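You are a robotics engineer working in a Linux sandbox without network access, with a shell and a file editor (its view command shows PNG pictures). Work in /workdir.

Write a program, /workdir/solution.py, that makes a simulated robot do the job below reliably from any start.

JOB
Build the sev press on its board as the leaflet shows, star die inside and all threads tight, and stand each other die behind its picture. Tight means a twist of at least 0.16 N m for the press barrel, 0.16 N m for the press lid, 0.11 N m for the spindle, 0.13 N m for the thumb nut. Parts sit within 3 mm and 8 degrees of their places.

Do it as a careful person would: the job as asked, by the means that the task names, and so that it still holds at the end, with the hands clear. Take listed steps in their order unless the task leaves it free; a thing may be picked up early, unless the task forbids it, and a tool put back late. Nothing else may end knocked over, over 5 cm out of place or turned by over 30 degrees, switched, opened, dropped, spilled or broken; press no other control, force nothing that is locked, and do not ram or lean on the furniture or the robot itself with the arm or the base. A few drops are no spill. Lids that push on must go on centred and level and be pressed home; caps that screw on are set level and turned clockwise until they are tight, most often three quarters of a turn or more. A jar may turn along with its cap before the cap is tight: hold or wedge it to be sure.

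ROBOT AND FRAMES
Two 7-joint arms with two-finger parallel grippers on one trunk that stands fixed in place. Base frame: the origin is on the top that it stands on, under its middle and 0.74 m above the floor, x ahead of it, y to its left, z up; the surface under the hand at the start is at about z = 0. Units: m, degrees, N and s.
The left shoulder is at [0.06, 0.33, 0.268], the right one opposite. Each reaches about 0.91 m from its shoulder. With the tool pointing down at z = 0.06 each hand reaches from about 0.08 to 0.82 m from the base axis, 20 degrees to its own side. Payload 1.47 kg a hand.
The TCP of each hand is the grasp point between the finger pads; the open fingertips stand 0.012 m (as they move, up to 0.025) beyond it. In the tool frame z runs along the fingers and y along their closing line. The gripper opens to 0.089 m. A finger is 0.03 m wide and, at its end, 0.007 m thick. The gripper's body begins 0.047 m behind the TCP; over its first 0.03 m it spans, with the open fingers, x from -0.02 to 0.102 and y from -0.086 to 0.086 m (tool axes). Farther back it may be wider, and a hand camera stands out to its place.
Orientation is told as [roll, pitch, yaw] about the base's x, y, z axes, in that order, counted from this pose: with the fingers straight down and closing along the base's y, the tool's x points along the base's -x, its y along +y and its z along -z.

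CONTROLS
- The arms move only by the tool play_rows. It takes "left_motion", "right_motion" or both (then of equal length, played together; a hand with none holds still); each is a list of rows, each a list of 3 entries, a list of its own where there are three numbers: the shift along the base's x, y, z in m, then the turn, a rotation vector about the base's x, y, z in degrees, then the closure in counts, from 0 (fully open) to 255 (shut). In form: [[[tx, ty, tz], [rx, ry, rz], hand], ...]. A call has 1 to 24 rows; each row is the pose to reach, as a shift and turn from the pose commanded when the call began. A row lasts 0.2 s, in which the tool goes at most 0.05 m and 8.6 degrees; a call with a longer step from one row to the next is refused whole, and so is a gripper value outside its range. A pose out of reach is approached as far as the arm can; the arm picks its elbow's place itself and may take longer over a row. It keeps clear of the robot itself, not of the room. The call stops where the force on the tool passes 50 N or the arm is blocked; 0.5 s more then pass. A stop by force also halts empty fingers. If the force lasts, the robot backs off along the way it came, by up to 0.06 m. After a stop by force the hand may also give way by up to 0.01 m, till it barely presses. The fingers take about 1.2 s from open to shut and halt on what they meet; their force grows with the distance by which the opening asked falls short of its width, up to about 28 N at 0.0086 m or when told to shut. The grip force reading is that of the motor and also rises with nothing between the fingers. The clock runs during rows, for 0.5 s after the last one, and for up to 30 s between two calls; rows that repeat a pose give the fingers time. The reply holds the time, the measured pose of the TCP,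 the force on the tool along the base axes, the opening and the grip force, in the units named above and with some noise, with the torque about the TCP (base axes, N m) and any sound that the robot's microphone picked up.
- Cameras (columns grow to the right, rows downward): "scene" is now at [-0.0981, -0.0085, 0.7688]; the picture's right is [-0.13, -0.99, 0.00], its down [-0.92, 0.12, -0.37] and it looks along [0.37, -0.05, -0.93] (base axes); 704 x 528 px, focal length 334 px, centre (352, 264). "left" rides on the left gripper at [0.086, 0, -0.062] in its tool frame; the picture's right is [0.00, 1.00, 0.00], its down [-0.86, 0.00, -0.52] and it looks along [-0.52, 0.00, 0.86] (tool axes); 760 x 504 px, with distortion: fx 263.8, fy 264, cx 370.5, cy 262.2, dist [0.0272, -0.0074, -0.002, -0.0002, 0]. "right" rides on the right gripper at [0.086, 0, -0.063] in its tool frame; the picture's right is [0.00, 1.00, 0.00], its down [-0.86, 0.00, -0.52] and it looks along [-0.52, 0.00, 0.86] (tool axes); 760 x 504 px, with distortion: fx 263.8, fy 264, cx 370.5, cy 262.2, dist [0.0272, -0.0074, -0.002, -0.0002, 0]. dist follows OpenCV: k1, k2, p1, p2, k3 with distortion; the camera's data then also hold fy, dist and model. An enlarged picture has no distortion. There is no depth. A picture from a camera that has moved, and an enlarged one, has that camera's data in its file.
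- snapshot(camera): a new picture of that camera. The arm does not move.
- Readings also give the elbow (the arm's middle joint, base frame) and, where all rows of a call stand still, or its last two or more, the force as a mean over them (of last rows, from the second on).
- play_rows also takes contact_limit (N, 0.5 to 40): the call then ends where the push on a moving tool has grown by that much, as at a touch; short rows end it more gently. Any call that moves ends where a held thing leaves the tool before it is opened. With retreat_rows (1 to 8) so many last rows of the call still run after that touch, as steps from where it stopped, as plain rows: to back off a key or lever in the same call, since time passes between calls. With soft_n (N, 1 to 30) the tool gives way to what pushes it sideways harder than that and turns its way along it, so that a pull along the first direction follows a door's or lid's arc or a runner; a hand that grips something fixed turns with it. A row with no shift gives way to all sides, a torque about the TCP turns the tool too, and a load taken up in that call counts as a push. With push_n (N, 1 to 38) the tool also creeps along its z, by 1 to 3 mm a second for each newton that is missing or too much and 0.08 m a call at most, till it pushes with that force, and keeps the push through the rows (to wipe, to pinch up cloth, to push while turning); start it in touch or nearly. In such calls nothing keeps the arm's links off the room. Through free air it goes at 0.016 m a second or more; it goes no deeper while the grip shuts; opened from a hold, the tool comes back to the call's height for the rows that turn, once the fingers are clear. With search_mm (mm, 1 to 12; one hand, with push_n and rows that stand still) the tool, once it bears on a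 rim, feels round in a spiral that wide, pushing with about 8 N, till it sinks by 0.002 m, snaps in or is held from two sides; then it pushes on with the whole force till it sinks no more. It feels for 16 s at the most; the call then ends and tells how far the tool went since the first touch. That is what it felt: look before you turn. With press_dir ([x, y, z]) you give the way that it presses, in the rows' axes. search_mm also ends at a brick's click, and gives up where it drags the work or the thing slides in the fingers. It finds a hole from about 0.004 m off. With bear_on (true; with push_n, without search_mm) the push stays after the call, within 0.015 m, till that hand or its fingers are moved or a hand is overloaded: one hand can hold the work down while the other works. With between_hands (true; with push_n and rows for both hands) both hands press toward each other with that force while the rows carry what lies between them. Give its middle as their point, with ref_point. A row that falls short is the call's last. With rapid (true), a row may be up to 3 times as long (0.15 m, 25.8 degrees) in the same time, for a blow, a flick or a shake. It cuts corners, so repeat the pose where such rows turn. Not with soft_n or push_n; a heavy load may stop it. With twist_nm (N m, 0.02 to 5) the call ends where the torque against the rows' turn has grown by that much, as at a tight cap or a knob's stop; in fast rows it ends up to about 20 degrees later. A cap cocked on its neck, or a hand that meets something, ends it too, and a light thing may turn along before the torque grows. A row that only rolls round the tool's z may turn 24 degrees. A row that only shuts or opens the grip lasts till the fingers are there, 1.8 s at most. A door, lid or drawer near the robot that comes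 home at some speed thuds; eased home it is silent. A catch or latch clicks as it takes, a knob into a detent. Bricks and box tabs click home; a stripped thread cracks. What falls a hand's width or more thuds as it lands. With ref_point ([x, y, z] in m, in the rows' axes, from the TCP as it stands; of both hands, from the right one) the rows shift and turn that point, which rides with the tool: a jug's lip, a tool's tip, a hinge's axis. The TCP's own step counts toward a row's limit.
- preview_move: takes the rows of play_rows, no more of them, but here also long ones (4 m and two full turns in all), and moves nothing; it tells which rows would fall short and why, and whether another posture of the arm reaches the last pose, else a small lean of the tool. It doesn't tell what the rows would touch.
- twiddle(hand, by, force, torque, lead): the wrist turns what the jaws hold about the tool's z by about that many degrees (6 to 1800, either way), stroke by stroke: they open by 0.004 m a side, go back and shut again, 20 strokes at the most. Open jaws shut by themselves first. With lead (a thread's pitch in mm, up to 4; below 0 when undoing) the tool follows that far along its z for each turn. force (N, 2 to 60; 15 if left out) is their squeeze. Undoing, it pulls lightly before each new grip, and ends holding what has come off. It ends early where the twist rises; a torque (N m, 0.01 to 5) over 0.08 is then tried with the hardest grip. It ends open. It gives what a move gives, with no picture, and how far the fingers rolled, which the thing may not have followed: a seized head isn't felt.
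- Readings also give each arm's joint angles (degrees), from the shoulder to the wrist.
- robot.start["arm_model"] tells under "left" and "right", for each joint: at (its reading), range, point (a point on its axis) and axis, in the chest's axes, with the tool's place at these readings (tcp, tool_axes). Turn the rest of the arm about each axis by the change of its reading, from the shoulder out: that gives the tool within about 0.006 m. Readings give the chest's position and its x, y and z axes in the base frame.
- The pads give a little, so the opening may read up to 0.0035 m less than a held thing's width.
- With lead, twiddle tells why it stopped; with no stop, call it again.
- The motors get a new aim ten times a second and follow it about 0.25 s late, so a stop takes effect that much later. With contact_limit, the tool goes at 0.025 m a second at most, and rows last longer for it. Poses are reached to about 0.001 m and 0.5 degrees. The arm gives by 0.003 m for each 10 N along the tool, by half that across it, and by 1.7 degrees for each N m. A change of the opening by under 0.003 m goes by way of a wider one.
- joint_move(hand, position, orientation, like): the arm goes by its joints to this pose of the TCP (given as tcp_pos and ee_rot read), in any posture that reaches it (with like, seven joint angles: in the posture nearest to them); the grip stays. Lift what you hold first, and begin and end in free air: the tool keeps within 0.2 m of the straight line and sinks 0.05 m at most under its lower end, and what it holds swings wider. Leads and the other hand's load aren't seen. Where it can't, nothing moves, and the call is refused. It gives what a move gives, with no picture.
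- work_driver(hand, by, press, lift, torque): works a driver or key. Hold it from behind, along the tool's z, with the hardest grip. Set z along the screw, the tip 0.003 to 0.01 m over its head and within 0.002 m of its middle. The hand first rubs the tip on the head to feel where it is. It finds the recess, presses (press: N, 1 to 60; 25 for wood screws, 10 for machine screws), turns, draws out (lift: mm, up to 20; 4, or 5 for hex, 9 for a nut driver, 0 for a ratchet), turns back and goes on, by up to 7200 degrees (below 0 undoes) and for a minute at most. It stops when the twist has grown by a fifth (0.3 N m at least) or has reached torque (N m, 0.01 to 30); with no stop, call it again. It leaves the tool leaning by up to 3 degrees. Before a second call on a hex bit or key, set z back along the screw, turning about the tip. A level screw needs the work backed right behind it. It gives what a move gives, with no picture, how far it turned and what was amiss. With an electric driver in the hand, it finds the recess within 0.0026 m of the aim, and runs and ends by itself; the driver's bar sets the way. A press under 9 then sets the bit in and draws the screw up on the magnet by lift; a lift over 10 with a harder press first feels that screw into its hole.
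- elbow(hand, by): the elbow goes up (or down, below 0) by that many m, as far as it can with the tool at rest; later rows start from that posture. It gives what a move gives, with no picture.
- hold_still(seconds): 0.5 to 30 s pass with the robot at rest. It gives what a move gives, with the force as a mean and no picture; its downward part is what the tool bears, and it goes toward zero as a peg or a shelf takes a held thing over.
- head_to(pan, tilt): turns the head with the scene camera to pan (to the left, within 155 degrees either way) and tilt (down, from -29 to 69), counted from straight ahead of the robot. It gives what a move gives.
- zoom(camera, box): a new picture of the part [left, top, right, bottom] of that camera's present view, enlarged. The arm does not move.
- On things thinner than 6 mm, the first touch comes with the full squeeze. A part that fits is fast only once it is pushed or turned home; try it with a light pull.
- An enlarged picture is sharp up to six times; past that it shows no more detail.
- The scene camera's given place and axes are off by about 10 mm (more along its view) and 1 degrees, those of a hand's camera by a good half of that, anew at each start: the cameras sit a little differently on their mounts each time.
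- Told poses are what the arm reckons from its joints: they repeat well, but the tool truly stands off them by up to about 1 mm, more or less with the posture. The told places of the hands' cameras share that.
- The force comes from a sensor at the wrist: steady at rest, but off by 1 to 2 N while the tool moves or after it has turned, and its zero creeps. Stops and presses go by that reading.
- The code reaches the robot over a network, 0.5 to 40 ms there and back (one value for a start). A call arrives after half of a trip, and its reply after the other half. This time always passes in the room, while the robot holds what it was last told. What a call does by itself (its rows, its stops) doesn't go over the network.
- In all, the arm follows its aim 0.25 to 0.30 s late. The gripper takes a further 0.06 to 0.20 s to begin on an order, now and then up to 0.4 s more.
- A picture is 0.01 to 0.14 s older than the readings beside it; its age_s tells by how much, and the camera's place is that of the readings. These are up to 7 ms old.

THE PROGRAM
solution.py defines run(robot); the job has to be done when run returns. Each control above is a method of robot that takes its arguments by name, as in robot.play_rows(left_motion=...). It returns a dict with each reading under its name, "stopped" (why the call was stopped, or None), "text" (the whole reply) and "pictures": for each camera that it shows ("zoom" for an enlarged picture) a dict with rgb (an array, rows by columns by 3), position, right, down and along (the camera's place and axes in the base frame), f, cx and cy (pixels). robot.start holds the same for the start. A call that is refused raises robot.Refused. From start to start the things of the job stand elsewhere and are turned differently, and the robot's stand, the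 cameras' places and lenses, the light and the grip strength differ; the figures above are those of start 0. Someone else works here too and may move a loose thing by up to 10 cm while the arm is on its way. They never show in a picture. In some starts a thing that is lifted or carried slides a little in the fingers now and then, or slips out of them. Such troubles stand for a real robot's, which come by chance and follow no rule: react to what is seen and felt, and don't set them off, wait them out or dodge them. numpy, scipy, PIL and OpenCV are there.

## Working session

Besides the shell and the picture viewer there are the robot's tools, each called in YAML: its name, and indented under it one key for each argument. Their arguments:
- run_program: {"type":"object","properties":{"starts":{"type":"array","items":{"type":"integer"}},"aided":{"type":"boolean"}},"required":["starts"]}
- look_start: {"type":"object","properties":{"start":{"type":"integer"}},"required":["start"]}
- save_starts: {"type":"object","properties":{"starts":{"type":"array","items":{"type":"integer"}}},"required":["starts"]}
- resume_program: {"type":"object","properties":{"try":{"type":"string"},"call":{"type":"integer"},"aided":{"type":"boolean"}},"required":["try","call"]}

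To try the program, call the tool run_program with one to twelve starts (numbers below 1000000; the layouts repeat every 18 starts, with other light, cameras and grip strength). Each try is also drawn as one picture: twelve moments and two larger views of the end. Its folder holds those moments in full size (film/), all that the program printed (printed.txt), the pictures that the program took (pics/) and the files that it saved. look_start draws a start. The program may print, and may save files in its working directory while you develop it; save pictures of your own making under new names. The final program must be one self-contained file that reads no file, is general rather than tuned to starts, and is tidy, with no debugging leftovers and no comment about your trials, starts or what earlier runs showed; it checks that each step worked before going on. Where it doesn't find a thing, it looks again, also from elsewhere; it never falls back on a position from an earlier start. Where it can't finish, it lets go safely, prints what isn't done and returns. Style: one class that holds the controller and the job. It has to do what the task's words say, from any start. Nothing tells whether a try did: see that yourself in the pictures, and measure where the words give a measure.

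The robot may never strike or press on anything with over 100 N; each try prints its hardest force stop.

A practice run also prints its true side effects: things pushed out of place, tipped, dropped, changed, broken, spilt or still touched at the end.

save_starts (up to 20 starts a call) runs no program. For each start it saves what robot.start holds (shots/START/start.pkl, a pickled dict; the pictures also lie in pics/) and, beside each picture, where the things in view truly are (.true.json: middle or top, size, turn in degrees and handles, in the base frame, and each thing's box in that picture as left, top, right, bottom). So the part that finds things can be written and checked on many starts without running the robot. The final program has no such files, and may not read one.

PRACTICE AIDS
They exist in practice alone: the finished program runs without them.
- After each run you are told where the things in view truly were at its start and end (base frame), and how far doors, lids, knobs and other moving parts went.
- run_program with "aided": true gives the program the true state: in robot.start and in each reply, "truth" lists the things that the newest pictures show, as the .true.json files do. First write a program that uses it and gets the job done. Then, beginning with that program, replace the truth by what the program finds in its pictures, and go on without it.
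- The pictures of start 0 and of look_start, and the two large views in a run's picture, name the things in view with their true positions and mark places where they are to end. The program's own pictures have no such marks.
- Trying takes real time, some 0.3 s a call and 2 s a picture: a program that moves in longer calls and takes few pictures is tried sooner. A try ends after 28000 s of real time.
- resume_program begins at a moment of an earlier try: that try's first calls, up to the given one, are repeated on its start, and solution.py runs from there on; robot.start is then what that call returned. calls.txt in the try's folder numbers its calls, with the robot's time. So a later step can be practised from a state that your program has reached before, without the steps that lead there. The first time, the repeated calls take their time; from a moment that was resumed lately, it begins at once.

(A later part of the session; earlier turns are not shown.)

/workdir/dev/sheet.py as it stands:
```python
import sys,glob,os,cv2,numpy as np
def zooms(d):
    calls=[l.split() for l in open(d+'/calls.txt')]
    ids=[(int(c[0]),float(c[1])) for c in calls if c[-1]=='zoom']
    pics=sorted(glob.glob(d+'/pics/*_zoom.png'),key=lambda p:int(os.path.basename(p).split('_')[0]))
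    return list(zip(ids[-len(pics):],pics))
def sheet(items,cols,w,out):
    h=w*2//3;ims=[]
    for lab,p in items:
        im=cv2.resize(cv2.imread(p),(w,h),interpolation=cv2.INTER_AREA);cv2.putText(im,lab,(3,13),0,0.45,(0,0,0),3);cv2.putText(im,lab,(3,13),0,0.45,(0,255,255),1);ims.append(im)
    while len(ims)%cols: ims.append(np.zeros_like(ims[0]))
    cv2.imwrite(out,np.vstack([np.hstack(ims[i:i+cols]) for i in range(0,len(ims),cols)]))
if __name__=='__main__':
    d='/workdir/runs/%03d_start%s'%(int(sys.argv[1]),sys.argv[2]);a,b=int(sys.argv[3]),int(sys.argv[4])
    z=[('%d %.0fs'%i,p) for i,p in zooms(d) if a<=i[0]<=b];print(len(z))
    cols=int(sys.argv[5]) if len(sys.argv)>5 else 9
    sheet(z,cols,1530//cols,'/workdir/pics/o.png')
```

View /workdir/runs/051_start122/film.png

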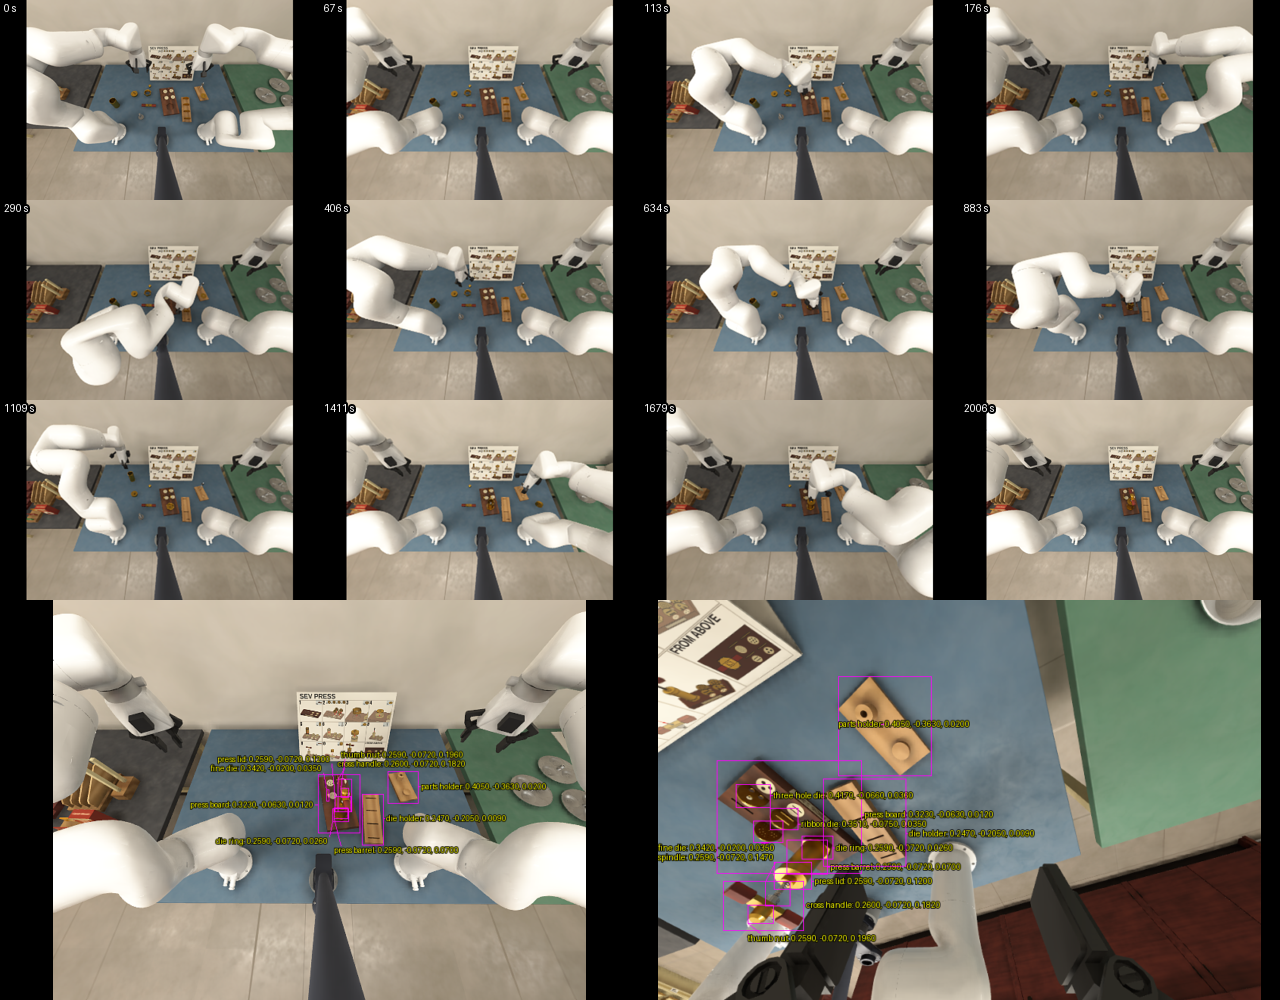

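```bash
cd /workdir; sed -n 1,330p src/e_controller.py
```

```text
# ---------------------------------------------------------------- the job

HANDS = ("left", "right")
SIDE = {"left": 1, "right": -1}
OTHER = {"left": "right", "right": "left"}
WRIST = np.array([-0.076, 0, -0.247])
COLUMNS = [tube(radius, z, x=60, y=y) for y in (330, -330) for radius, z in ((45, (0, 335)), (66, (0, 25)))]
MAST = [tube(58, (0, 47)), box((-133, 72), (-25, 25), (85, 107)), *placed(shift(x=0.022) @ turn("y", -15), [tube(22, (100, 800))])]
TABLE = box((-200, 900), (-900, 900), (-30, 0))
LOOSE = ("cross handle", "press barrel", "die ring", "press lid", "piston", "thumb nut")
FIXTURES = ("board", "leaflet", "die holder", "parts holder")
PRESS = ("die ring", "star die", "press barrel", "piston", "press lid", "spindle", "cross handle", "thumb nut")
STEEL = ("piston", "spindle")
WOODEN = ("board", "die holder", "parts holder")
DIES = SPARE_DIES + ("star die",)
DROPPED_IN = ("star die", "piston")
REVERSIBLE = DIES + ("cross handle",)
SLENDER = SPARE_DIES + ("spindle",)
PASSABLE = SLENDER + ("die ring", "press lid", "cross handle")
LEANS = np.array([-turn("xy", (roll, lean))[2, :3] for roll in range(-45, 46, 15) for lean in range(-45, 91, 5)])
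LEVELS = np.array([0, 12, 18, 24]) * MM
SHUT = 255
HIGH = 0.35
CLOSE = 0.27
FOUND = 0.55
CLEAR = {"leaflet": 0.4, "press lid": 0.65, "thumb nut": 0.62}
RESTING = slack_of((4, 4, 0.6), (0.03, 0.03, 4))

# How a part is held: the fingertips' height over its origin, its width there, the opening to come
# with and the opening to let go with (mm), and the step between the tool's possible yaws on it.
Grip = collections.namedtuple("Grip", "tips width coming leaving step")
GRIPS = {
    "die ring": Grip(8.8, 59, 74, 68, 60), "star die": Grip(-2.8, 50.8, 64, 60, 30),
    "press barrel": Grip(62, 52, 68, 64, 30), "piston": Grip(62, 14, 40, 24, 30),
    "press lid": Grip(3, 60, 74, 70, 30), "spindle": Grip(67, 22, 44, 34, 30),
    "cross handle": Grip(4.5, 22, 44, 32, 180), "thumb nut": Grip(7.5, 25, 40, 35, 30),
    "die holder": Grip(7, 70, 86, 84, 180), **dict.fromkeys(SPARE_DIES, Grip(0, 3, 20, 14, 180))}

# Where a part that has fallen can be gripped: the spot between the pads, which close along its y, the part's width
# there, how far the fingertips stop short of it (mm) and the step between the possible turns about its z (0: any).
Hold = collections.namedtuple("Hold", "spot width short step")
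ON_EDGE = turn("x", 90)
HOLDS = {
    "die ring": [Hold(shift(z=0.01), 59, 0, 60)], "press lid": [Hold(shift(z=0.008), 60, 0, 0)],
    "press barrel": [Hold(shift(z=z), 52, 0, 0) for z in (0.03, 0.065)],
    "piston": [Hold(shift(z=z), 14, 0, 0) for z in (0.035, 0.055)],
    "spindle": [Hold(shift(z=0.045), 9.6, 0, 0), Hold(shift(z=0.03), 9.6, 0, 0), Hold(shift(z=0.076), 21.2, 0, 0)],
    "thumb nut": [Hold(shift(z=0.008), 25, 0, 0), Hold(shift(z=0.0098) @ ON_EDGE, 19.6, 0, 180)],
    "cross handle": [Hold(shift(x=x, z=0.008) @ side, width, 0, 180)
                     for x in (-0.046, 0, 0.046) for side, width in ((np.eye(4), 22), (ON_EDGE, 14.8 if x else 7.7))],
    **dict.fromkeys(DIES, [Hold(turn("z", 90), 50.8, 0, 0), Hold(ON_EDGE, 3, 14, 180)])}

# Where a part goes: its mate, its seat's height on that, how far over the seat it begins to enter
# and how far over it the hand sets it (mm), and the step between its possible yaws there.
Seat = collections.namedtuple("Seat", "mate height entry rest step")
SEATS = {
    "die ring": Seat("board", 16, 8, 0, 60), "star die": Seat("die ring", 4.5, 18.5, 18, 30),
    "press barrel": Seat("die ring", 6, 14, 6.2, 30), "piston": Seat("press barrel", 0, 95, 34.5, 30),
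    "press lid": Seat("press barrel", 83, 12, 6, 30), "spindle": Seat("press lid", -8, 36, 16.3, 90),
    "cross handle": Seat("spindle", 78, 18, 0, 90), "thumb nut": Seat("spindle", 90, 10, 6.3, 30),
    **dict.fromkeys(SPARE_DIES, Seat("board", 35.3, 14.5, 0, 180))}

# A thread's pitch (mm), the twist that counts as tight and the twist to aim for (N m).
Thread = collections.namedtuple("Thread", "pitch tight goal")
THREADS = {"press barrel": Thread(2, 0.16, 0.23), "press lid": Thread(2, 0.16, 0.22),
           "spindle": Thread(4, 0.11, 0.17), "thumb nut": Thread(1, 0.13, 0.18)}


def from_shoulder(hand, point):
    return (point - [0.06, SIDE[hand] * 0.33, 0]) * [1, 1, 0]


def easy_yaw(hand, point):
    """The tool's yaw at which the last joint is in the middle of its range."""
    x, y, _ = from_shoulder(hand, point)
    return np.degrees(np.arctan2(y, x)) + 180


def clear_of_shoulder(hand, point):
    """The point, moved outward if it is too close to the shoulder for the hand to pass its height."""
    out = from_shoulder(hand, point)
    return point + out * max(0, 0.21 / np.linalg.norm(out) - 1)


def turned_over(name, at):
    return at @ pose(MODELS[name]["middle"]) @ turn("x", 180) @ pose(-MODELS[name]["middle"])


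class SevPress:
    """The controller of the two arms and the job that it does."""

    def __init__(self, robot):
        self.robot = robot
        self.readings = dict(robot.start)
        self.bias = {hand: np.zeros(3) for hand in HANDS}
        self.arms = {hand: self.arm_model(hand) for hand in HANDS}
        self.aim = {hand: self.tool(hand) for hand in HANDS}
        self.closure = dict.fromkeys(HANDS, 0)
        self.width = dict.fromkeys(HANDS, 0)
        self.dead_ends = {hand: [] for hand in HANDS}
        self.lens = {name: dict(f=p["f"], centre=np.array([p["cx"], p["cy"]]), size=np.array(p["rgb"].shape[1::-1]))
                     for name, p in robot.start["pictures"].items()}
        self.mount = {hand: inverse(self.tool(hand)) @ told_camera(robot.start["pictures"][hand]) for hand in HANDS}
        self.head = told_camera(robot.start["pictures"]["scene"])
        self.correction = {name: np.eye(4) for name in self.lens}
        self.body = COLUMNS + placed(turn("z", robot.start["head pan, tilt"][0]), MAST)
        self.table = None
        self.walls = []
        self.things = {}
        self.held = {}
        self.calibrated = False
        self.carrier = {}
        self.home = {}
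        self.last_seen = {}
        self.blocked = []
        self.slots = {}
        self.built = []

    # ---- readings

    def call(self, control, **arguments):
        reply = getattr(self.robot, control)(**arguments)
        self.readings.update(reply)
        return reply

    def arm_model(self, hand):
        told = self.readings["arm_model"][hand]
        arm = {key: np.array(told[key], float) for key in ("point", "axis", "at", "range")}
        arm["axis"] /= np.linalg.norm(arm["axis"], axis=1)[:, None]
        arm["tool"] = pose(told["tcp"], Rotation.from_matrix(np.array(told["tool_axes"]).T).as_matrix())
        arm["chest"] = pose(self.readings["chest position"])
        return arm

    def tool(self, hand):
        """The tool's pose, less the small offset between its reading and the told places of its camera."""
        place = self.readings[hand + "_tcp_pos"] + self.bias[hand]
        return pose(place) @ turn("xyz", self.readings[hand + "_ee_rot"]) @ turn("y", 180)

    def angles(self, hand):
        return np.array(self.readings[hand + "_joint angles"])

    def opening(self, hand):
        return self.readings[hand + "_grip_width"]

    def grips(self, hand):
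        """Whether the fingers stand as they should on what they were shut on, or have been opened."""
        return self.closure[hand] < SHUT or abs(self.opening(hand) - self.width[hand]) < min(0.005, 0.6 * self.width[hand])

    def feel_load(self, hand):
        if hand in self.held:
            name, within = self.held[hand]
            if not self.grips(hand):
                raise LookupError(f"the {name} slipped out of the fingers")
            self.last_seen[name] = self.tool(hand) @ within

    def place(self, name, at):
        """Notes a thing's new pose; what it carries goes with it."""
        for rider in [rider for rider, carrier in self.carrier.items() if carrier == name]:
            self.place(rider, at @ inverse(self.things[name]) @ self.things[rider])
        self.things[name] = at

    def forget(self, name):
        """Notes that a part no longer stands where it did."""
        self.last_seen[name] = self.things.pop(name)
        self.carrier.pop(name, None)

    def solids(self, without=()):
        """The robot's own columns and all things that stand somewhere."""
        return self.body + [solid for name, at in self.things.items() if name not in without
                            for solid in placed(at, MODELS[name]["solids"])]

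    def on_table(self, points, margin=0.0):
        return ((points[..., :2] > self.table[0] + margin) & (points[..., :2] < self.table[1] - margin)).all(-1)

    def at_hand(self, point):
        """Whether a point is over the table and not among the robot's own columns."""
        return self.on_table(point) and point[0] > 0 and distance(self.body, point) > 0.02

    def obstacles(self, hand, without=()):
        """The solids in a hand's way, with the other hand if that holds something out."""
        other = OTHER[hand]
        busy = hand_solids(self.opening(other)) + [CAMERA_SOLID] if other in self.held else []
        return self.solids(without) + self.walls + placed(self.tool(other), busy)

    # ---- moving

    def play(self, hand, poses, **options):
        """Plays these poses as rows, and gives the reason if it was stopped on the way."""
        for first in range(0, len(poses), 24):
            part = poses[first:first + 24]
            reply = self.call("play_rows", **{hand + "_motion": as_rows(self.aim[hand], part, self.closure[hand])}, **options)
            self.aim[hand] = self.tool(hand) if reply["stopped"] or "push_n" in options else part[-1]
            self.feel_load(hand)
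            if reply["stopped"]:
                return reply["stopped"]
            if "out of reach" in reply["text"] and np.linalg.norm((self.tool(hand) - part[-1])[:3, 3]) > 0.004:
                self.aim[hand] = self.tool(hand)
                self.dead_ends[hand].append((part[-1][:3, 3], self.angles(hand)[5]))
                raise LookupError(f"the {hand} arm fell short")
        return None

    def move(self, hand, *waypoints, length=0.035, rest=2, **options):
        poses = along(self.aim[hand], list(waypoints), length, 8.4)
        return self.play(hand, poses + poses[-1:] * rest, **options)

    def steer(self, hand, target, length=0.005, **options):
        """Moves on to a target, making up for how far the arm now lags behind its aim."""
        return self.move(hand, nudged(target, step_between(self.tool(hand), self.aim[hand])), length=length, rest=3, **options)

    def lift(self, hand, height, length=0.02):
        return self.move(hand, shift(z=height) @ self.aim[hand], length=length)

    def grip(self, hand, opening):
        self.closure[hand] = int(np.clip(round(SHUT * (1 - opening / 0.0893)), 0, SHUT))
        self.play(hand, [self.aim[hand]] * 2)

    def shut(self, hand, width):
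        """Shuts the fingers. Tells whether they met something of this width."""
        self.width[hand] = width * MM
        self.grip(hand, 0)
        return self.grips(hand)

    def hand_skin(self, hand, opening, bare=False):
        """Points on the hand and on what it holds, in the tool's frame."""
        points = [skin_of(solid, 0.014) for solid in hand_solids(opening) + [CAMERA_SOLID]]
        if hand in self.held and not bare:
            name, at = self.held[hand]
            points.append(carry(at, MODELS[name]["skin"]))
        return np.vstack(points)

    @staticmethod
    def clearance(skin, poses, solids):
        points = np.vstack([carry(p, skin) for p in poses])
        hubs = np.array([carry(p, skin.mean(0)) for p in poses])
        reach = np.linalg.norm(skin - skin.mean(0), axis=1).max() + 0.03
        return min(0.03, distance([s for s in solids if distance([s], hubs).min() < reach], points).min())

    def follow(self, hand, angles, waypoints):
        """The joint angles at the end of these waypoints, or None if the arm can't go through them."""
        arm, tall = self.arms[hand], self.walls + placed(self.things.get("leaflet", shift(z=-9)), MODELS["leaflet"]["solids"])
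        needed = np.minimum([5, 3, 5, 3, 5, 5, 12], joint_room(arm, angles) - 1)
        for p in along(arm_chain(arm, angles)[0], waypoints, 0.04, 20):
            angles = arm_solve(arm, p, angles)
            if angles is None or (joint_room(arm, angles) < needed).any() or angles[3] < 25:
                return None
            if any(np.linalg.norm(p[:3, 3] - place) < 0.03 and angles[5] * bend > 0 for place, bend in self.dead_ends[hand]):
                return None
            joints = arm_chain(arm, angles)[1]
            links = np.vstack([segment_points(joints[3], joints[4], 6), joints[6], carry(p, WRIST * UP)])
            if distance(tall if p[2, 2] < -0.9 else self.solids() + self.walls + [TABLE], links).min() < 0.06:
                return None
        return angles

    def in_reach(self, hand, waypoints):
        rows = as_rows(self.aim[hand], along(self.aim[hand], waypoints, 0.3, 90)[:24], self.closure[hand])
        return "every row is in reach" in self.call("preview_move", **{hand + "_motion": rows})["text"]

    def route(self, hand, opening, start, angles, target, then):
        """Waypoints (up, across, down) to the target, clear of all things, from which the arm can
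        go on through the poses `then`; None if there are none."""
        skin, solids = self.hand_skin(hand, opening), self.obstacles(hand) + [TABLE]
        spin_step = step_between(start, target)[3:]
        angle = np.linalg.norm(spin_step)
        if np.linalg.norm(target[:2, 3] - start[:2, 3]) < 0.01 and angle < 0.1:
            return [target] if self.follow(hand, angles, [target, *then]) is not None else None
        spins = [spin_step] + ([spin_step * (1 - 2 * np.pi / angle)] if abs(spin_step[2]) > max(0.5, 0.8 * angle) else [])
        far, fall = np.linalg.norm(from_shoulder(hand, target[:3, 3])) > 0.5, start[2, 3] - target[2, 3]
        for detour, slope, spin_step in itertools.product((0, 0.12), (0, fall) if far and fall > 0.03 else (0,), spins):
            for extra in (0, 0.025, 0.05, 0.08, 0.12, 0.17, 0.23, 0.3):
                height = max(start[2, 3], target[2, 3]) + extra
                a, b = np.r_[start[:2, 3], height], np.r_[target[:2, 3], height - slope]
                before, after = [], [target]
                if height > 0.2:
                    a, b = clear_of_shoulder(hand, a), clear_of_shoulder(hand, b)
                    before = [pose(np.r_[p[:2], max(0.2, start[2, 3])], start[:3, :3]) for p in (start[:, 3], a)]
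                    after = [pose(np.r_[p[:2], np.clip(0.2, target[2, 3], b[2])], target[:3, :3])
                             for p in (b, target[:, 3])] + after
                across = [nudged(pose(a + (b - a) * k + [detour * np.sin(np.pi * k), 0, 0], start[:3, :3]),
                                 np.r_[0, 0, 0, spin_step * k]) for k in np.linspace(0, 1, 5)]
                if self.clearance(skin, along(across[-1], after, 0.03, 15), solids) < 0.008:
                    return None
                poses = along(across[0], across, 0.03, 15)
                if self.clearance(skin, poses + [shift(z=-0.015) @ p for p in poses if hand in self.held], solids) > 0.015:
                    if self.follow(hand, angles, before + across + after + list(then)) is not None:
                        return before + across + after
                    break
        return None

    def parking(self, hand):
        """The pose and posture, high over the table and to the side, in which the arm waits."""
        at = pointing_down((0.34, SIDE[hand] * 0.46, HIGH), 180 + SIDE[hand] * 25)
        return at, arm_solve(self.arms[hand], at, [-25, -30, 0, 130, 0, 80, 0], 0)

    def overhand(self, hand, target, way):
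        """A pose and posture with the wrist outside the tool, from which the arm gets at a target close to its shoulder."""
        arm = self.arms[hand]
        angles = np.array([0, -20, -50 * way, 120, 150 * way, -75, 0])
        at = arm_chain(arm, angles)[0]
        at = pointing_down(np.r_[at[:2, 3], HIGH], tool_yaw(at))
        angles = arm_solve(arm, at, angles)
        swing = wrap(easy_yaw(hand, target[:3, 3]) - easy_yaw(hand, at[:3, 3]))
        angles[0] += swing * arm["axis"][0, 2]
        angles[6] = wrap(angles[6] + (tool_yaw(target) - tool_yaw(at) - swing) * arm_chain(arm, angles)[2][6, 2])
        angles = np.clip(angles, arm["range"][:, 0] + 8, arm["range"][:, 1] - 8)
        return arm_chain(arm, angles)[0], angles

    def ways_up(self, hand):
        """Lots of waypoints that take the hand up over everything, clear of its shoulder and not too far from it:
        as it is turned, else with its fingers down, else by way of the table's middle, else not quite so high."""
        start = self.aim[hand]
        out = from_shoulder(hand, start[:3, 3])
        reach = np.linalg.norm(out)
        upright = Rotation.align_vectors([-UP], [start[:3, 2]])[0].as_matrix() @ start[:3, :3]
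        for top in (max(HIGH, start[2, 3]), max(0.28, start[2, 3])):
            for axes, height, farthest in itertools.product((start[:3, :3], upright), (0.2, 0.13), (0.9, 0.6, 0.45)):
                low = shift(z=max(0, height - start[2, 3])) @ start
                across = pose(out * (np.clip(reach, 0.25, farthest) / reach - 1))
                yield [low, across @ low if reach < 0.25 else low, across @ pose(np.r_[start[:2, 3], top], axes)]
            for x, y in itertools.product((0.3, 0.42), (-0.1, 0.1, 0.3)):
                middle = pose((x, SIDE[hand] * y, max(start[2, 3], 0.14)), start[:3, :3])
                way = self.route(hand, self.opening(hand), start, self.angles(hand), middle, [])
                if way:
                    yield way + [pose(np.r_[middle[:2, 3], top], upright)]

    def rise(self, hand):
        for waypoints in self.ways_up(hand):
            if np.allclose(self.aim[hand], waypoints[-1], atol=0.01):
                return
            if self.in_reach(hand, waypoints):
                self.move(hand, *waypoints, length=0.045, rest=0)
```

```bash
cd /workdir; sed -n 330,680p src/e_controller.py
```

```text
                self.move(hand, *waypoints, length=0.045, rest=0)
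                return
        raise RuntimeError(f"can't raise the {hand} arm")

    def swing(self, hand, angles):
        at = arm_chain(self.arms[hand], angles)[0] @ turn("y", 180)
        self.call("joint_move", hand=hand, position=at[:3, 3].tolist(), like=angles.tolist(),
                  orientation=Rotation.from_matrix(at[:3, :3]).as_euler("xyz", degrees=True).tolist())
        self.aim[hand] = self.tool(hand)
        self.feel_load(hand)

    def go_home(self, hand, angles):
        """Takes the arm to a high posture: in short moves where the wrist bends over with a load, or where one move is refused."""
        if np.abs(self.angles(hand) - angles).max() <= 8:
            return
        if max(self.angles(hand)[5], angles[5]) < 0:
            self.park(hand)
        self.rise(hand)
        for _ in range(2):
            start = self.angles(hand)
            bends_over = start[5] * angles[5] < 0
            if hand not in self.held or not bends_over:
                with contextlib.suppress(self.robot.Refused):
                    return self.swing(hand, angles)
            for share, bend in ((0.17, -58), (0.33, -30), (0.5, -15), (0.5, 15), (0.75, 50)):
                midway = start + share * (angles - start)
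                midway[5] = bend * np.sign(angles[5]) if bends_over else midway[5]
                if arm_chain(self.arms[hand], midway)[0][2, 3] > 0.27:
                    with contextlib.suppress(self.robot.Refused):
                        self.swing(hand, midway)
        self.swing(hand, angles)

    def park(self, hand):
        self.go_home(hand, self.parking(hand)[1])

    def travel(self, options, opening=None):
        """Goes to the first of these (hand, target, poses to go on through) that can be reached: from where
        the arm is, else by way of another posture. Gives its number, or None."""
        refused = []
        for stage, (number, (hand, target, then)) in itertools.product(("here", "parked", 1, -1), list(enumerate(options))):
            close = np.linalg.norm(from_shoulder(hand, target[:3, 3])) < CLOSE
            if (stage, hand) in refused:
                continue
            if stage == "here" and (close or hand in self.held or self.angles(hand)[5] > 0):
                start, angles = self.aim[hand], self.angles(hand)
            elif stage == "parked":
                start, angles = self.parking(hand)
            elif stage != "here" and close and from_shoulder(hand, target[:3, 3])[0] > -0.05:
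                start, angles = self.overhand(hand, target, stage)
            else:
                continue
            waypoints = self.route(hand, opening or self.opening(hand), start, angles, target, then)
            if waypoints is None:
                continue
            if OTHER[hand] not in self.held:
                self.park(OTHER[hand])
            try:
                self.go_home(hand, angles)
            except self.robot.Refused:
                refused.append((stage, hand))
                continue
            if opening and abs(opening - self.opening(hand)) > 0.003:
                self.grip(hand, opening)
            if self.in_reach(hand, waypoints + list(then)):
                stopped = self.move(hand, *waypoints, length=0.03 if hand in self.held else 0.045, rest=3)
                if stopped:
                    raise RuntimeError(f"the {hand} arm was stopped on its way: {stopped}")
                return number
        return None

    def travel_cheaply(self, options, opening=None):
        """Goes to one of the cheapest of these (cost, hand, target, poses to go on through, ...) that can
        be reached, and gives it; else None."""
        options = sorted(options, key=lambda option: option[0])
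        for first in range(0, min(len(options), 180), 6):
            number = self.travel([option[1:4] for option in options[first:first + 6]], opening)
            if number is not None:
                return options[first + number]
        return None

    @staticmethod
    def strain(hand, tool, wish=0):
        """How far a pose is from the arm's easiest ones, and how closely the arm has to pass the mast."""
        place = tool[:3, 3] * [1, 1, 0]
        off = wrap(tool_yaw(tool) - easy_yaw(hand, place) - wish)
        passing = np.linalg.norm(segment_points(place, place - from_shoulder(hand, place), 20), axis=1).min()
        reach = np.linalg.norm(from_shoulder(hand, carry(tool, WRIST * UP)))
        return abs(off) / 90 + 8 * abs(reach - 0.4) + 80 * max(0, 0.07 - passing)

    # ---- seeing

    def look(self, camera, point=None, radius=None, part=(0, 0, 1, 1)):
        """An enlarged view of what lies within radius of a point, or of a part of the camera's picture."""
        lens = self.lens[camera]
        frame = np.array(part) * np.tile(lens["size"], 2)
        if point is not None:
            told = self.head if camera == "scene" else self.tool(camera) @ self.mount[camera]
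            seen = carry(inverse(told @ self.correction[camera]), point)
            span = 2 * lens["f"] * radius * np.linalg.norm(seen) / seen[2] ** 2
            half = lens["size"] / 2 * np.clip(span / lens["size"][1], 1 / 6, 1)
            middle = np.clip(pixels(lens, seen), half, lens["size"] - half)
            frame = np.r_[middle - half, middle + half]
        picture = self.call("zoom", camera=camera, box=[round(v) for v in frame])["pictures"]["zoom"]
        told = told_camera(picture)
        view = dict(name=camera, rgb=picture["rgb"], f=picture["f"], centre=np.array([picture["cx"], picture["cy"]]) - 0.5,
                    told=told, camera=told @ self.correction[camera], hands=[])
        if camera == "scene":
            self.head = told
        else:
            view["tool"], view["read"] = told @ inverse(self.mount[camera]), self.tool(camera)
            if self.calibrated:
                self.bias[camera] += 0.3 * (view["tool"] - view["read"])[:3, 3]
        for hand in HANDS:
            tool = view["tool"] if hand == camera else self.tool(hand)
            view["hands"] += placed(tool, hand_solids(self.opening(hand)))
        return view

    def occluders(self, view, name):
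        solids = self.solids(without=[name]) + view["hands"]
        for hand, (held, at) in self.held.items():
            if held != name:
                solids += placed(view.get("tool", self.tool(hand)) @ at, MODELS[held]["solids"])
        return solids

    def measure(self, view, name, guess, reach, swing=0, slack=RESTING, plane=np.eye(3)):
        """Fits a thing near a guessed pose. Gives the pose and the share of its edges that were seen."""
        shape, others = MODELS[name], self.occluders(view, name)
        at, share = guess, 0
        for searched in (False, True):
            edges = visible_edges(view, shape, at, others)
            if len(edges) < 20:
                return guess, 0
            if searched:
                at, share = fit_edges([(view, edges)], at, at, slack)
            else:
                at = search_edges(view, edges, at, reach, swing, plane)
        return at, share

    def painted(self, view, name, size):
        """Marks in a view where a fallen part may show: 1 for metal like its own where no known
        thing is, 0.5 where a known thing may be the cause or may hide it, else 0."""
        tones, brush = colours(view), np.ones((1 + 2 * round(0.0025 / size),) * 2, np.uint8)
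        joints = [arm_chain(self.arms[hand], self.angles(hand))[1] for hand in HANDS]
        arms = [rod(arm[k], arm[k + 1], 0.075) for arm in joints for k in (1, 3)]
        pictures = placed(self.things["board"], [tube(19, (23, 25), x=x, y=y) for x, y in PICTURES])
        leaflet = placed(self.things["leaflet"], [box((-225, 225), (-110, 100), (0, 6))])
        board, known, hidden = (cv2.dilate(silhouette(view, solids), brush) for solids in (
            placed(self.things["board"], MODELS["board"]["solids"]),
            self.solids(without=[name, *WOODEN]) + pictures + leaflet, view["hands"] + arms))
        if name in STEEL:
            sheen = np.median(tones["light"][board > 0]) + 0.3 if board.any() else 0
            metal = np.maximum(tones["white"], tones["grey"] * ((board == 0) | (tones["light"] > sheen)))
        else:
            metal = np.maximum(tones["shiny"], tones["red"] * (1 - board) * (name == "cross handle"))
        metal = cv2.morphologyEx((metal > 0.6).astype(np.uint8), cv2.MORPH_OPEN, np.ones((3, 3)))
        metal = cv2.morphologyEx(metal, cv2.MORPH_CLOSE, brush)
        view["paint"] = np.where(hidden, 0.5, metal * (1 - 0.5 * known)).astype(np.float32)
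        view["others"] = self.occluders(view, name)
        return view

    def strays(self, view, name):
        """The places where a view shows something unexplained that might be this part."""
        size = pixel_size(view, on_level(view, np.array([view["rgb"].shape[1::-1]]) / 2, 0)[0])
        metal, found = (self.painted(view, name, size)["paint"] > 0.75).astype(np.uint8), []
        for contour in cv2.findContours(metal, cv2.RETR_EXTERNAL, cv2.CHAIN_APPROX_NONE)[0]:
            point = on_level(view, contour[:, 0], 0.015).mean(0)
            area = cv2.contourArea(contour) * (pixel_size(view, point) / MODELS[name]["radius"]) ** 2
            if 0.04 < area < 8:
                found.append(point)
        return found

    def search(self, views, names, near=None):
        """Finds these things in the views, the clearest first; near limits it to (point, radius)."""
        found = []
        for name, view in itertools.product(names, views):
            shape = MODELS[name]
            centre, radius = near or ((0.3, 0, 0), 0.7)
            spots = square_grid(radius, np.clip(shape["radius"] / 8, 0.004, 0.01)) + np.r_[centre[:2], 0]
            match = detect(view, shape, [(np.eye(4), shape["period"])], spots[self.on_table(spots)], self.occluders(view, name),
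                           1.5 if self.calibrated else 8)
            if match and match[0] > CLEAR.get(name, 0.5):
                found.append((*match, name))
        for _, at, name in sorted(found, key=lambda item: -item[0]):
            if name not in self.things and distance(self.solids(), carry(at, MODELS[name]["skin"] * 0.8) + 2 * MM * UP).min() > 0:
                self.things[name] = at

    def overviews(self, whole=False):
        """Lots of views that cover the table: from the head and the parked hands, then from elsewhere."""
        for hand in HANDS:
            self.park(hand)
        views = [self.look("scene", np.array([0.3, y, 0]), 0.32) for y in (0.25, -0.25)] + ([self.look("scene")] if whole else [])
        yield views + [self.look(hand, np.array([0.25, SIDE[hand] * 0.4, 0]), 0.2) for hand in HANDS]
        for (x, y, yaw), hand in itertools.product(((0.25, 0.12, 180), (0.4, 0.25, 90), (0.2, 0.55, 270), (0.42, 0.45, 0)), HANDS):
            if self.travel([(hand, pointing_down((x, SIDE[hand] * y, 0.32), SIDE[hand] * yaw), [])]) is not None:
                yield [self.look(hand, part=(0.12, 0, 0.88, 0.76))]

    def measure_table(self):
        """Learns where the table ends: there is a wall behind it and other people's work at its sides."""
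        for hand in HANDS:
            self.park(hand)
        self.table = table_bounds(self.look("scene"))
        (_, right), (far, left) = self.table / MM
        self.walls = [box((far, far + 100), (-1200, 1200), (0, 900))] + [
            box((-200, far), (y + side * 120, y + side * 500), (0, 250)) for y, side in ((left, 1), (right, -1))]

    def survey(self, names):
        """Looks over the table for these things."""
        for name in names:
            self.things.pop(name, None)
        for views in self.overviews("leaflet" in names):
            for _ in range(2):
                self.search(views, [name for name in names if name not in self.things])
            if all(name in self.things for name in names):
                return
        raise RuntimeError("can't find the " + ", ".join(name for name in names if name not in self.things))

    def views_around(self, point, radius):
        """Takes a hand to three sides of a point, and gives a view of what lies within radius of it from each."""
        sides, last = [], None
        for _ in range(3):
            options = [(self.strain(hand, tool) / 2 + 15 * (back + extra) + 2 * (hand != last) + 4 * (apart < 75), hand, tool, [])
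                       for hand in HANDS for back in (0, 0.08, 0.16) for extra in (0, 0.1) for yaw in range(0, 360, 30)
                       for tool in [pointing_down(point + (0.07 + radius + extra) * UP, yaw) @ shift(x=back)]
                       for apart in [min((abs(wrap(yaw - side)) for side in sides), default=180)]
                       if apart > 40 and np.linalg.norm(from_shoulder(hand, tool[:3, 3])) > CLOSE]
            chosen = self.travel_cheaply(options, 0.08)
            if chosen:
                last = chosen[1]
                sides.append(tool_yaw(chosen[2]))
                yield self.look(last, point, radius)

    def haunts(self, name):
        """The places into which a part may fall as if it had been put there, each as (carrier, pose)."""
        raised = shift(z=SEATS[name].rest * MM * (name in THREADS))
        haunts = [(SEATS[name].mate, raised @ seat) for seat, _ in self.seats(name)[:2]]
        return [(carrier, self.things[carrier] @ at) for carrier, at in haunts + self.home.get(name, [])]

    def examine(self, name, point, radius):
        """Looks for a fallen part within radius of a point. Gives the merit and the pose of its best
        match, and the middle of the strange metal there."""
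        shape = MODELS[name]
        views = [self.painted(view, name, pixel_size(view, point)) for view in self.views_around(point, radius)]
        if len(views) < 2:
            return 0, None, None
        rough = [coarser(view, point, shape["radius"] / 55) for view in views]
        centre = metal_centre(rough, shape, point, radius)
        guesses = [at for _, at in self.haunts(name) if np.linalg.norm(at[:3, 3] - point) < radius]
        guesses += [] if centre is None else [fit_lying(rough, shape, at, ((7, 5, 4), (4, 3, 2)))
                                              for at in lying_poses(rough, shape, centre)]

        def merit(at):
            slotted = ["board", "die holder"] if name in DIES and abs(at[2, 2]) < 0.4 else []
            sunk = distance(self.solids(without=[name, *slotted]) + [TABLE], carry(at, shape["core"])).min() < -0.003
            return 0 if sunk else np.mean([lying_merit(view, shape, at, 0.5 if name in STEEL else 2) for view in rough])

        fits = [fit_lying(views, shape, at, ((5, 4, 3, 2), (2, 1.6, 1.6))) for at in sorted(guesses, key=merit)[-4:]]
        return *max([(merit(at), at) for at in fits], key=lambda match: match[0], default=(0, None)), centre

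    def hunt(self, name):
        """Finds a part that has fallen, wherever and however it lies."""
        shape = MODELS[name]
        near = carry(self.last_seen[name], shape["middle"]) * [1, 1, 0]
        tight, column = shape["radius"] + 0.025, near + np.arange(0, 0.22, 0.01)[:, None] * UP
        top = column[distance(self.solids(without=["leaflet"]), column) < 0.04, 2].max(initial=0.03)
        haunts = [(carry(at, shape["middle"]), tight) for _, at in self.haunts(name)]
        places = [place for place in haunts if np.linalg.norm((place[0] - near)[:2]) < 0.04]
        places.append((near + top / 2 * UP, 0.08 + top / 3))
        tried, best, sure = [], (0, None), 0.3 if name in STEEL else 0.45
        for number, views in enumerate(itertools.chain([[]], self.overviews())):
            points = sorted((point for view in views for point in self.strays(view, name)),
                            key=lambda point: np.linalg.norm(point - near))
            places += [(point, tight + 0.01) for point in points if self.at_hand(point)][:4] + (haunts if number else [])
            while places and best[0] < sure and len(tried) < 18:
                point, radius = places.pop(0)
                if all(np.linalg.norm(point - other) > 0.02 or radius < wide - 0.02 for other, wide in tried):
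                    tried.append((point, radius))
                    merit, at, centre = self.examine(name, point, radius)
                    best = max(best, (merit, at), key=lambda match: match[0])
                    places[:0] = [(centre, tight)] if centre is not None and self.at_hand(centre) else []
            if best[0] >= sure or (number and best[0] > 0.75 * sure and np.linalg.norm(best[1][:3, 3] - near) < 0.2):
                return self.settle(name, best[1])
        raise RuntimeError(f"can't find the {name}")

    def settle(self, name, at):
        """Notes how a fallen part lies; exactly so, where it lies level or has fallen into its holder or its seat.
        The barrel's ends look alike, so it is taken to point as nearly as it did before."""
        shape = MODELS[name]
        if shape["tilts"] == 90 and at[:3, 2] @ (UP if name in REVERSIBLE else self.last_seen[name][:3, 2]) < 0:
            at = turned_over(name, at)
        if abs(at[2, 2]) > 0.995:
            at = pose(carry(at, shape["middle"])) @ turn("z", yaw_of(at)) @ turn("x", 180 * (at[2, 2] < 0)) @ pose(-shape["middle"])
            gap = min(LEVELS - carry(at, shape["skin"])[:, 2].min(), key=abs)
            at = shift(z=gap * (abs(gap) < 0.003)) @ at
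        self.things[name] = at
        for carrier, haunt in sorted(self.haunts(name), key=lambda haunt: abs(haunt[1][:3, 0] @ at[:3, 0])):
            if np.linalg.norm((at - haunt)[:3, 3]) < 0.004 and abs(at[:3, 2] @ haunt[:3, 2]) > 0.99:
                self.things[name], self.carrier[name] = haunt, carrier

    def adjust(self, views, board_slack):
        """Corrects a camera's place on its mount, and the board's pose, by views of the board."""
        camera, board, sightings, nearer = views[0]["name"], self.things["board"], [], 0
        for view in views:
            loose, toward = slack_of((20, 20, 20), (2, 2, 3)), view["camera"][:3, 3] - board[:3, 3]
            for nearer in sorted(np.linspace(-0.09, 0.09, 7), key=lambda step, last=nearer: abs(step - last)):
                at, _ = self.measure(view, "board", pose(toward * nearer) @ board, 0.035, 5, loose)
                at, share = self.measure(view, "board", at, 0.002, 0, loose)
                if share > 0.8:
                    break
            if share > 0.7:
                edges = moved(at, visible_edges(view, MODELS["board"], at, self.occluders(view, "board")))
                spread = np.linalg.inv(edge_equations(view, edges, at[:3, 3], 2)[0]) + slack_of([0.25] * 3, [0.04] * 3)
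                sightings.append((view["told"], inverse(view["camera"]) @ at, np.linalg.inv(np.linalg.cholesky(spread))))
        if len(sightings) < min(len(views), 3):
            return False

        def misses(x):
            return np.concatenate([weight @ step_between(nudged(board, x[6:]), told @ nudged(np.eye(4), x[:6]) @ seen)
                                   for told, seen, weight in sightings]
                                  + [x[:6] / ([0.01] * 3 + [0.02] * 3), x[6:] / np.sqrt(np.diag(board_slack))])

        result = least_squares(misses, np.zeros(12), x_scale=0.001)
        if np.abs(result.fun).max() > 6:
            return False
        self.correction[camera] = nudged(np.eye(4), result.x[:6])
        self.things["board"] = nudged(board, result.x[6:])
        return True

    def calibrate(self, hand):
        """Views the board from three sides to learn where the hand's camera truly sits."""
        for _ in range(3):
            board = self.things["board"]
            self.things["board"] = shift(*board[:2, 3]) @ turn("z", yaw_of(board))
            middle, views, used = np.r_[board[:2, 3], 0.024], [], []
            for wish in (-90, 0, 90):
                yaws = sorted(range(-150, 151, 30), key=lambda yaw: abs(yaw - wish))
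                yaws = [yaw for yaw in yaws if all(abs(wrap(yaw - other)) >= 60 for other in used)]
                targets = [pointing_down(middle + 0.17 * UP, easy_yaw(hand, middle) + yaw) @ shift(x=0.04) for yaw in yaws]
                number = self.travel([(hand, target, []) for target in targets])
                if number is not None:
                    views.append(self.look(hand, middle, 0.13))
                    used.append(yaws[number])
            if len(views) == 3 and self.adjust(views, slack_of((30, 30, 0.01), (0.01, 0.01, 5))):
                rows = np.vstack([np.c_[view["read"][:3, :3], np.eye(3, 2)] for view in views])
                gaps = np.concatenate([(view["told"] - view["read"])[:3, 3] for view in views])
                offsets = np.linalg.lstsq(rows, gaps, rcond=None)[0]
                axes = Rotation.from_matrix([(inverse(view["read"]) @ view["told"])[:3, :3] for view in views]).mean()
                self.mount[hand] = pose(offsets[:3], axes.as_matrix())
                self.bias[hand][:2] += offsets[3:]
                return
            self.survey(["board"])
        raise RuntimeError(f"can't calibrate the {hand} camera")
```

```bash
cd /workdir; python3 dev/sheet.py 51 122 86 130 5
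```

```text
11
```

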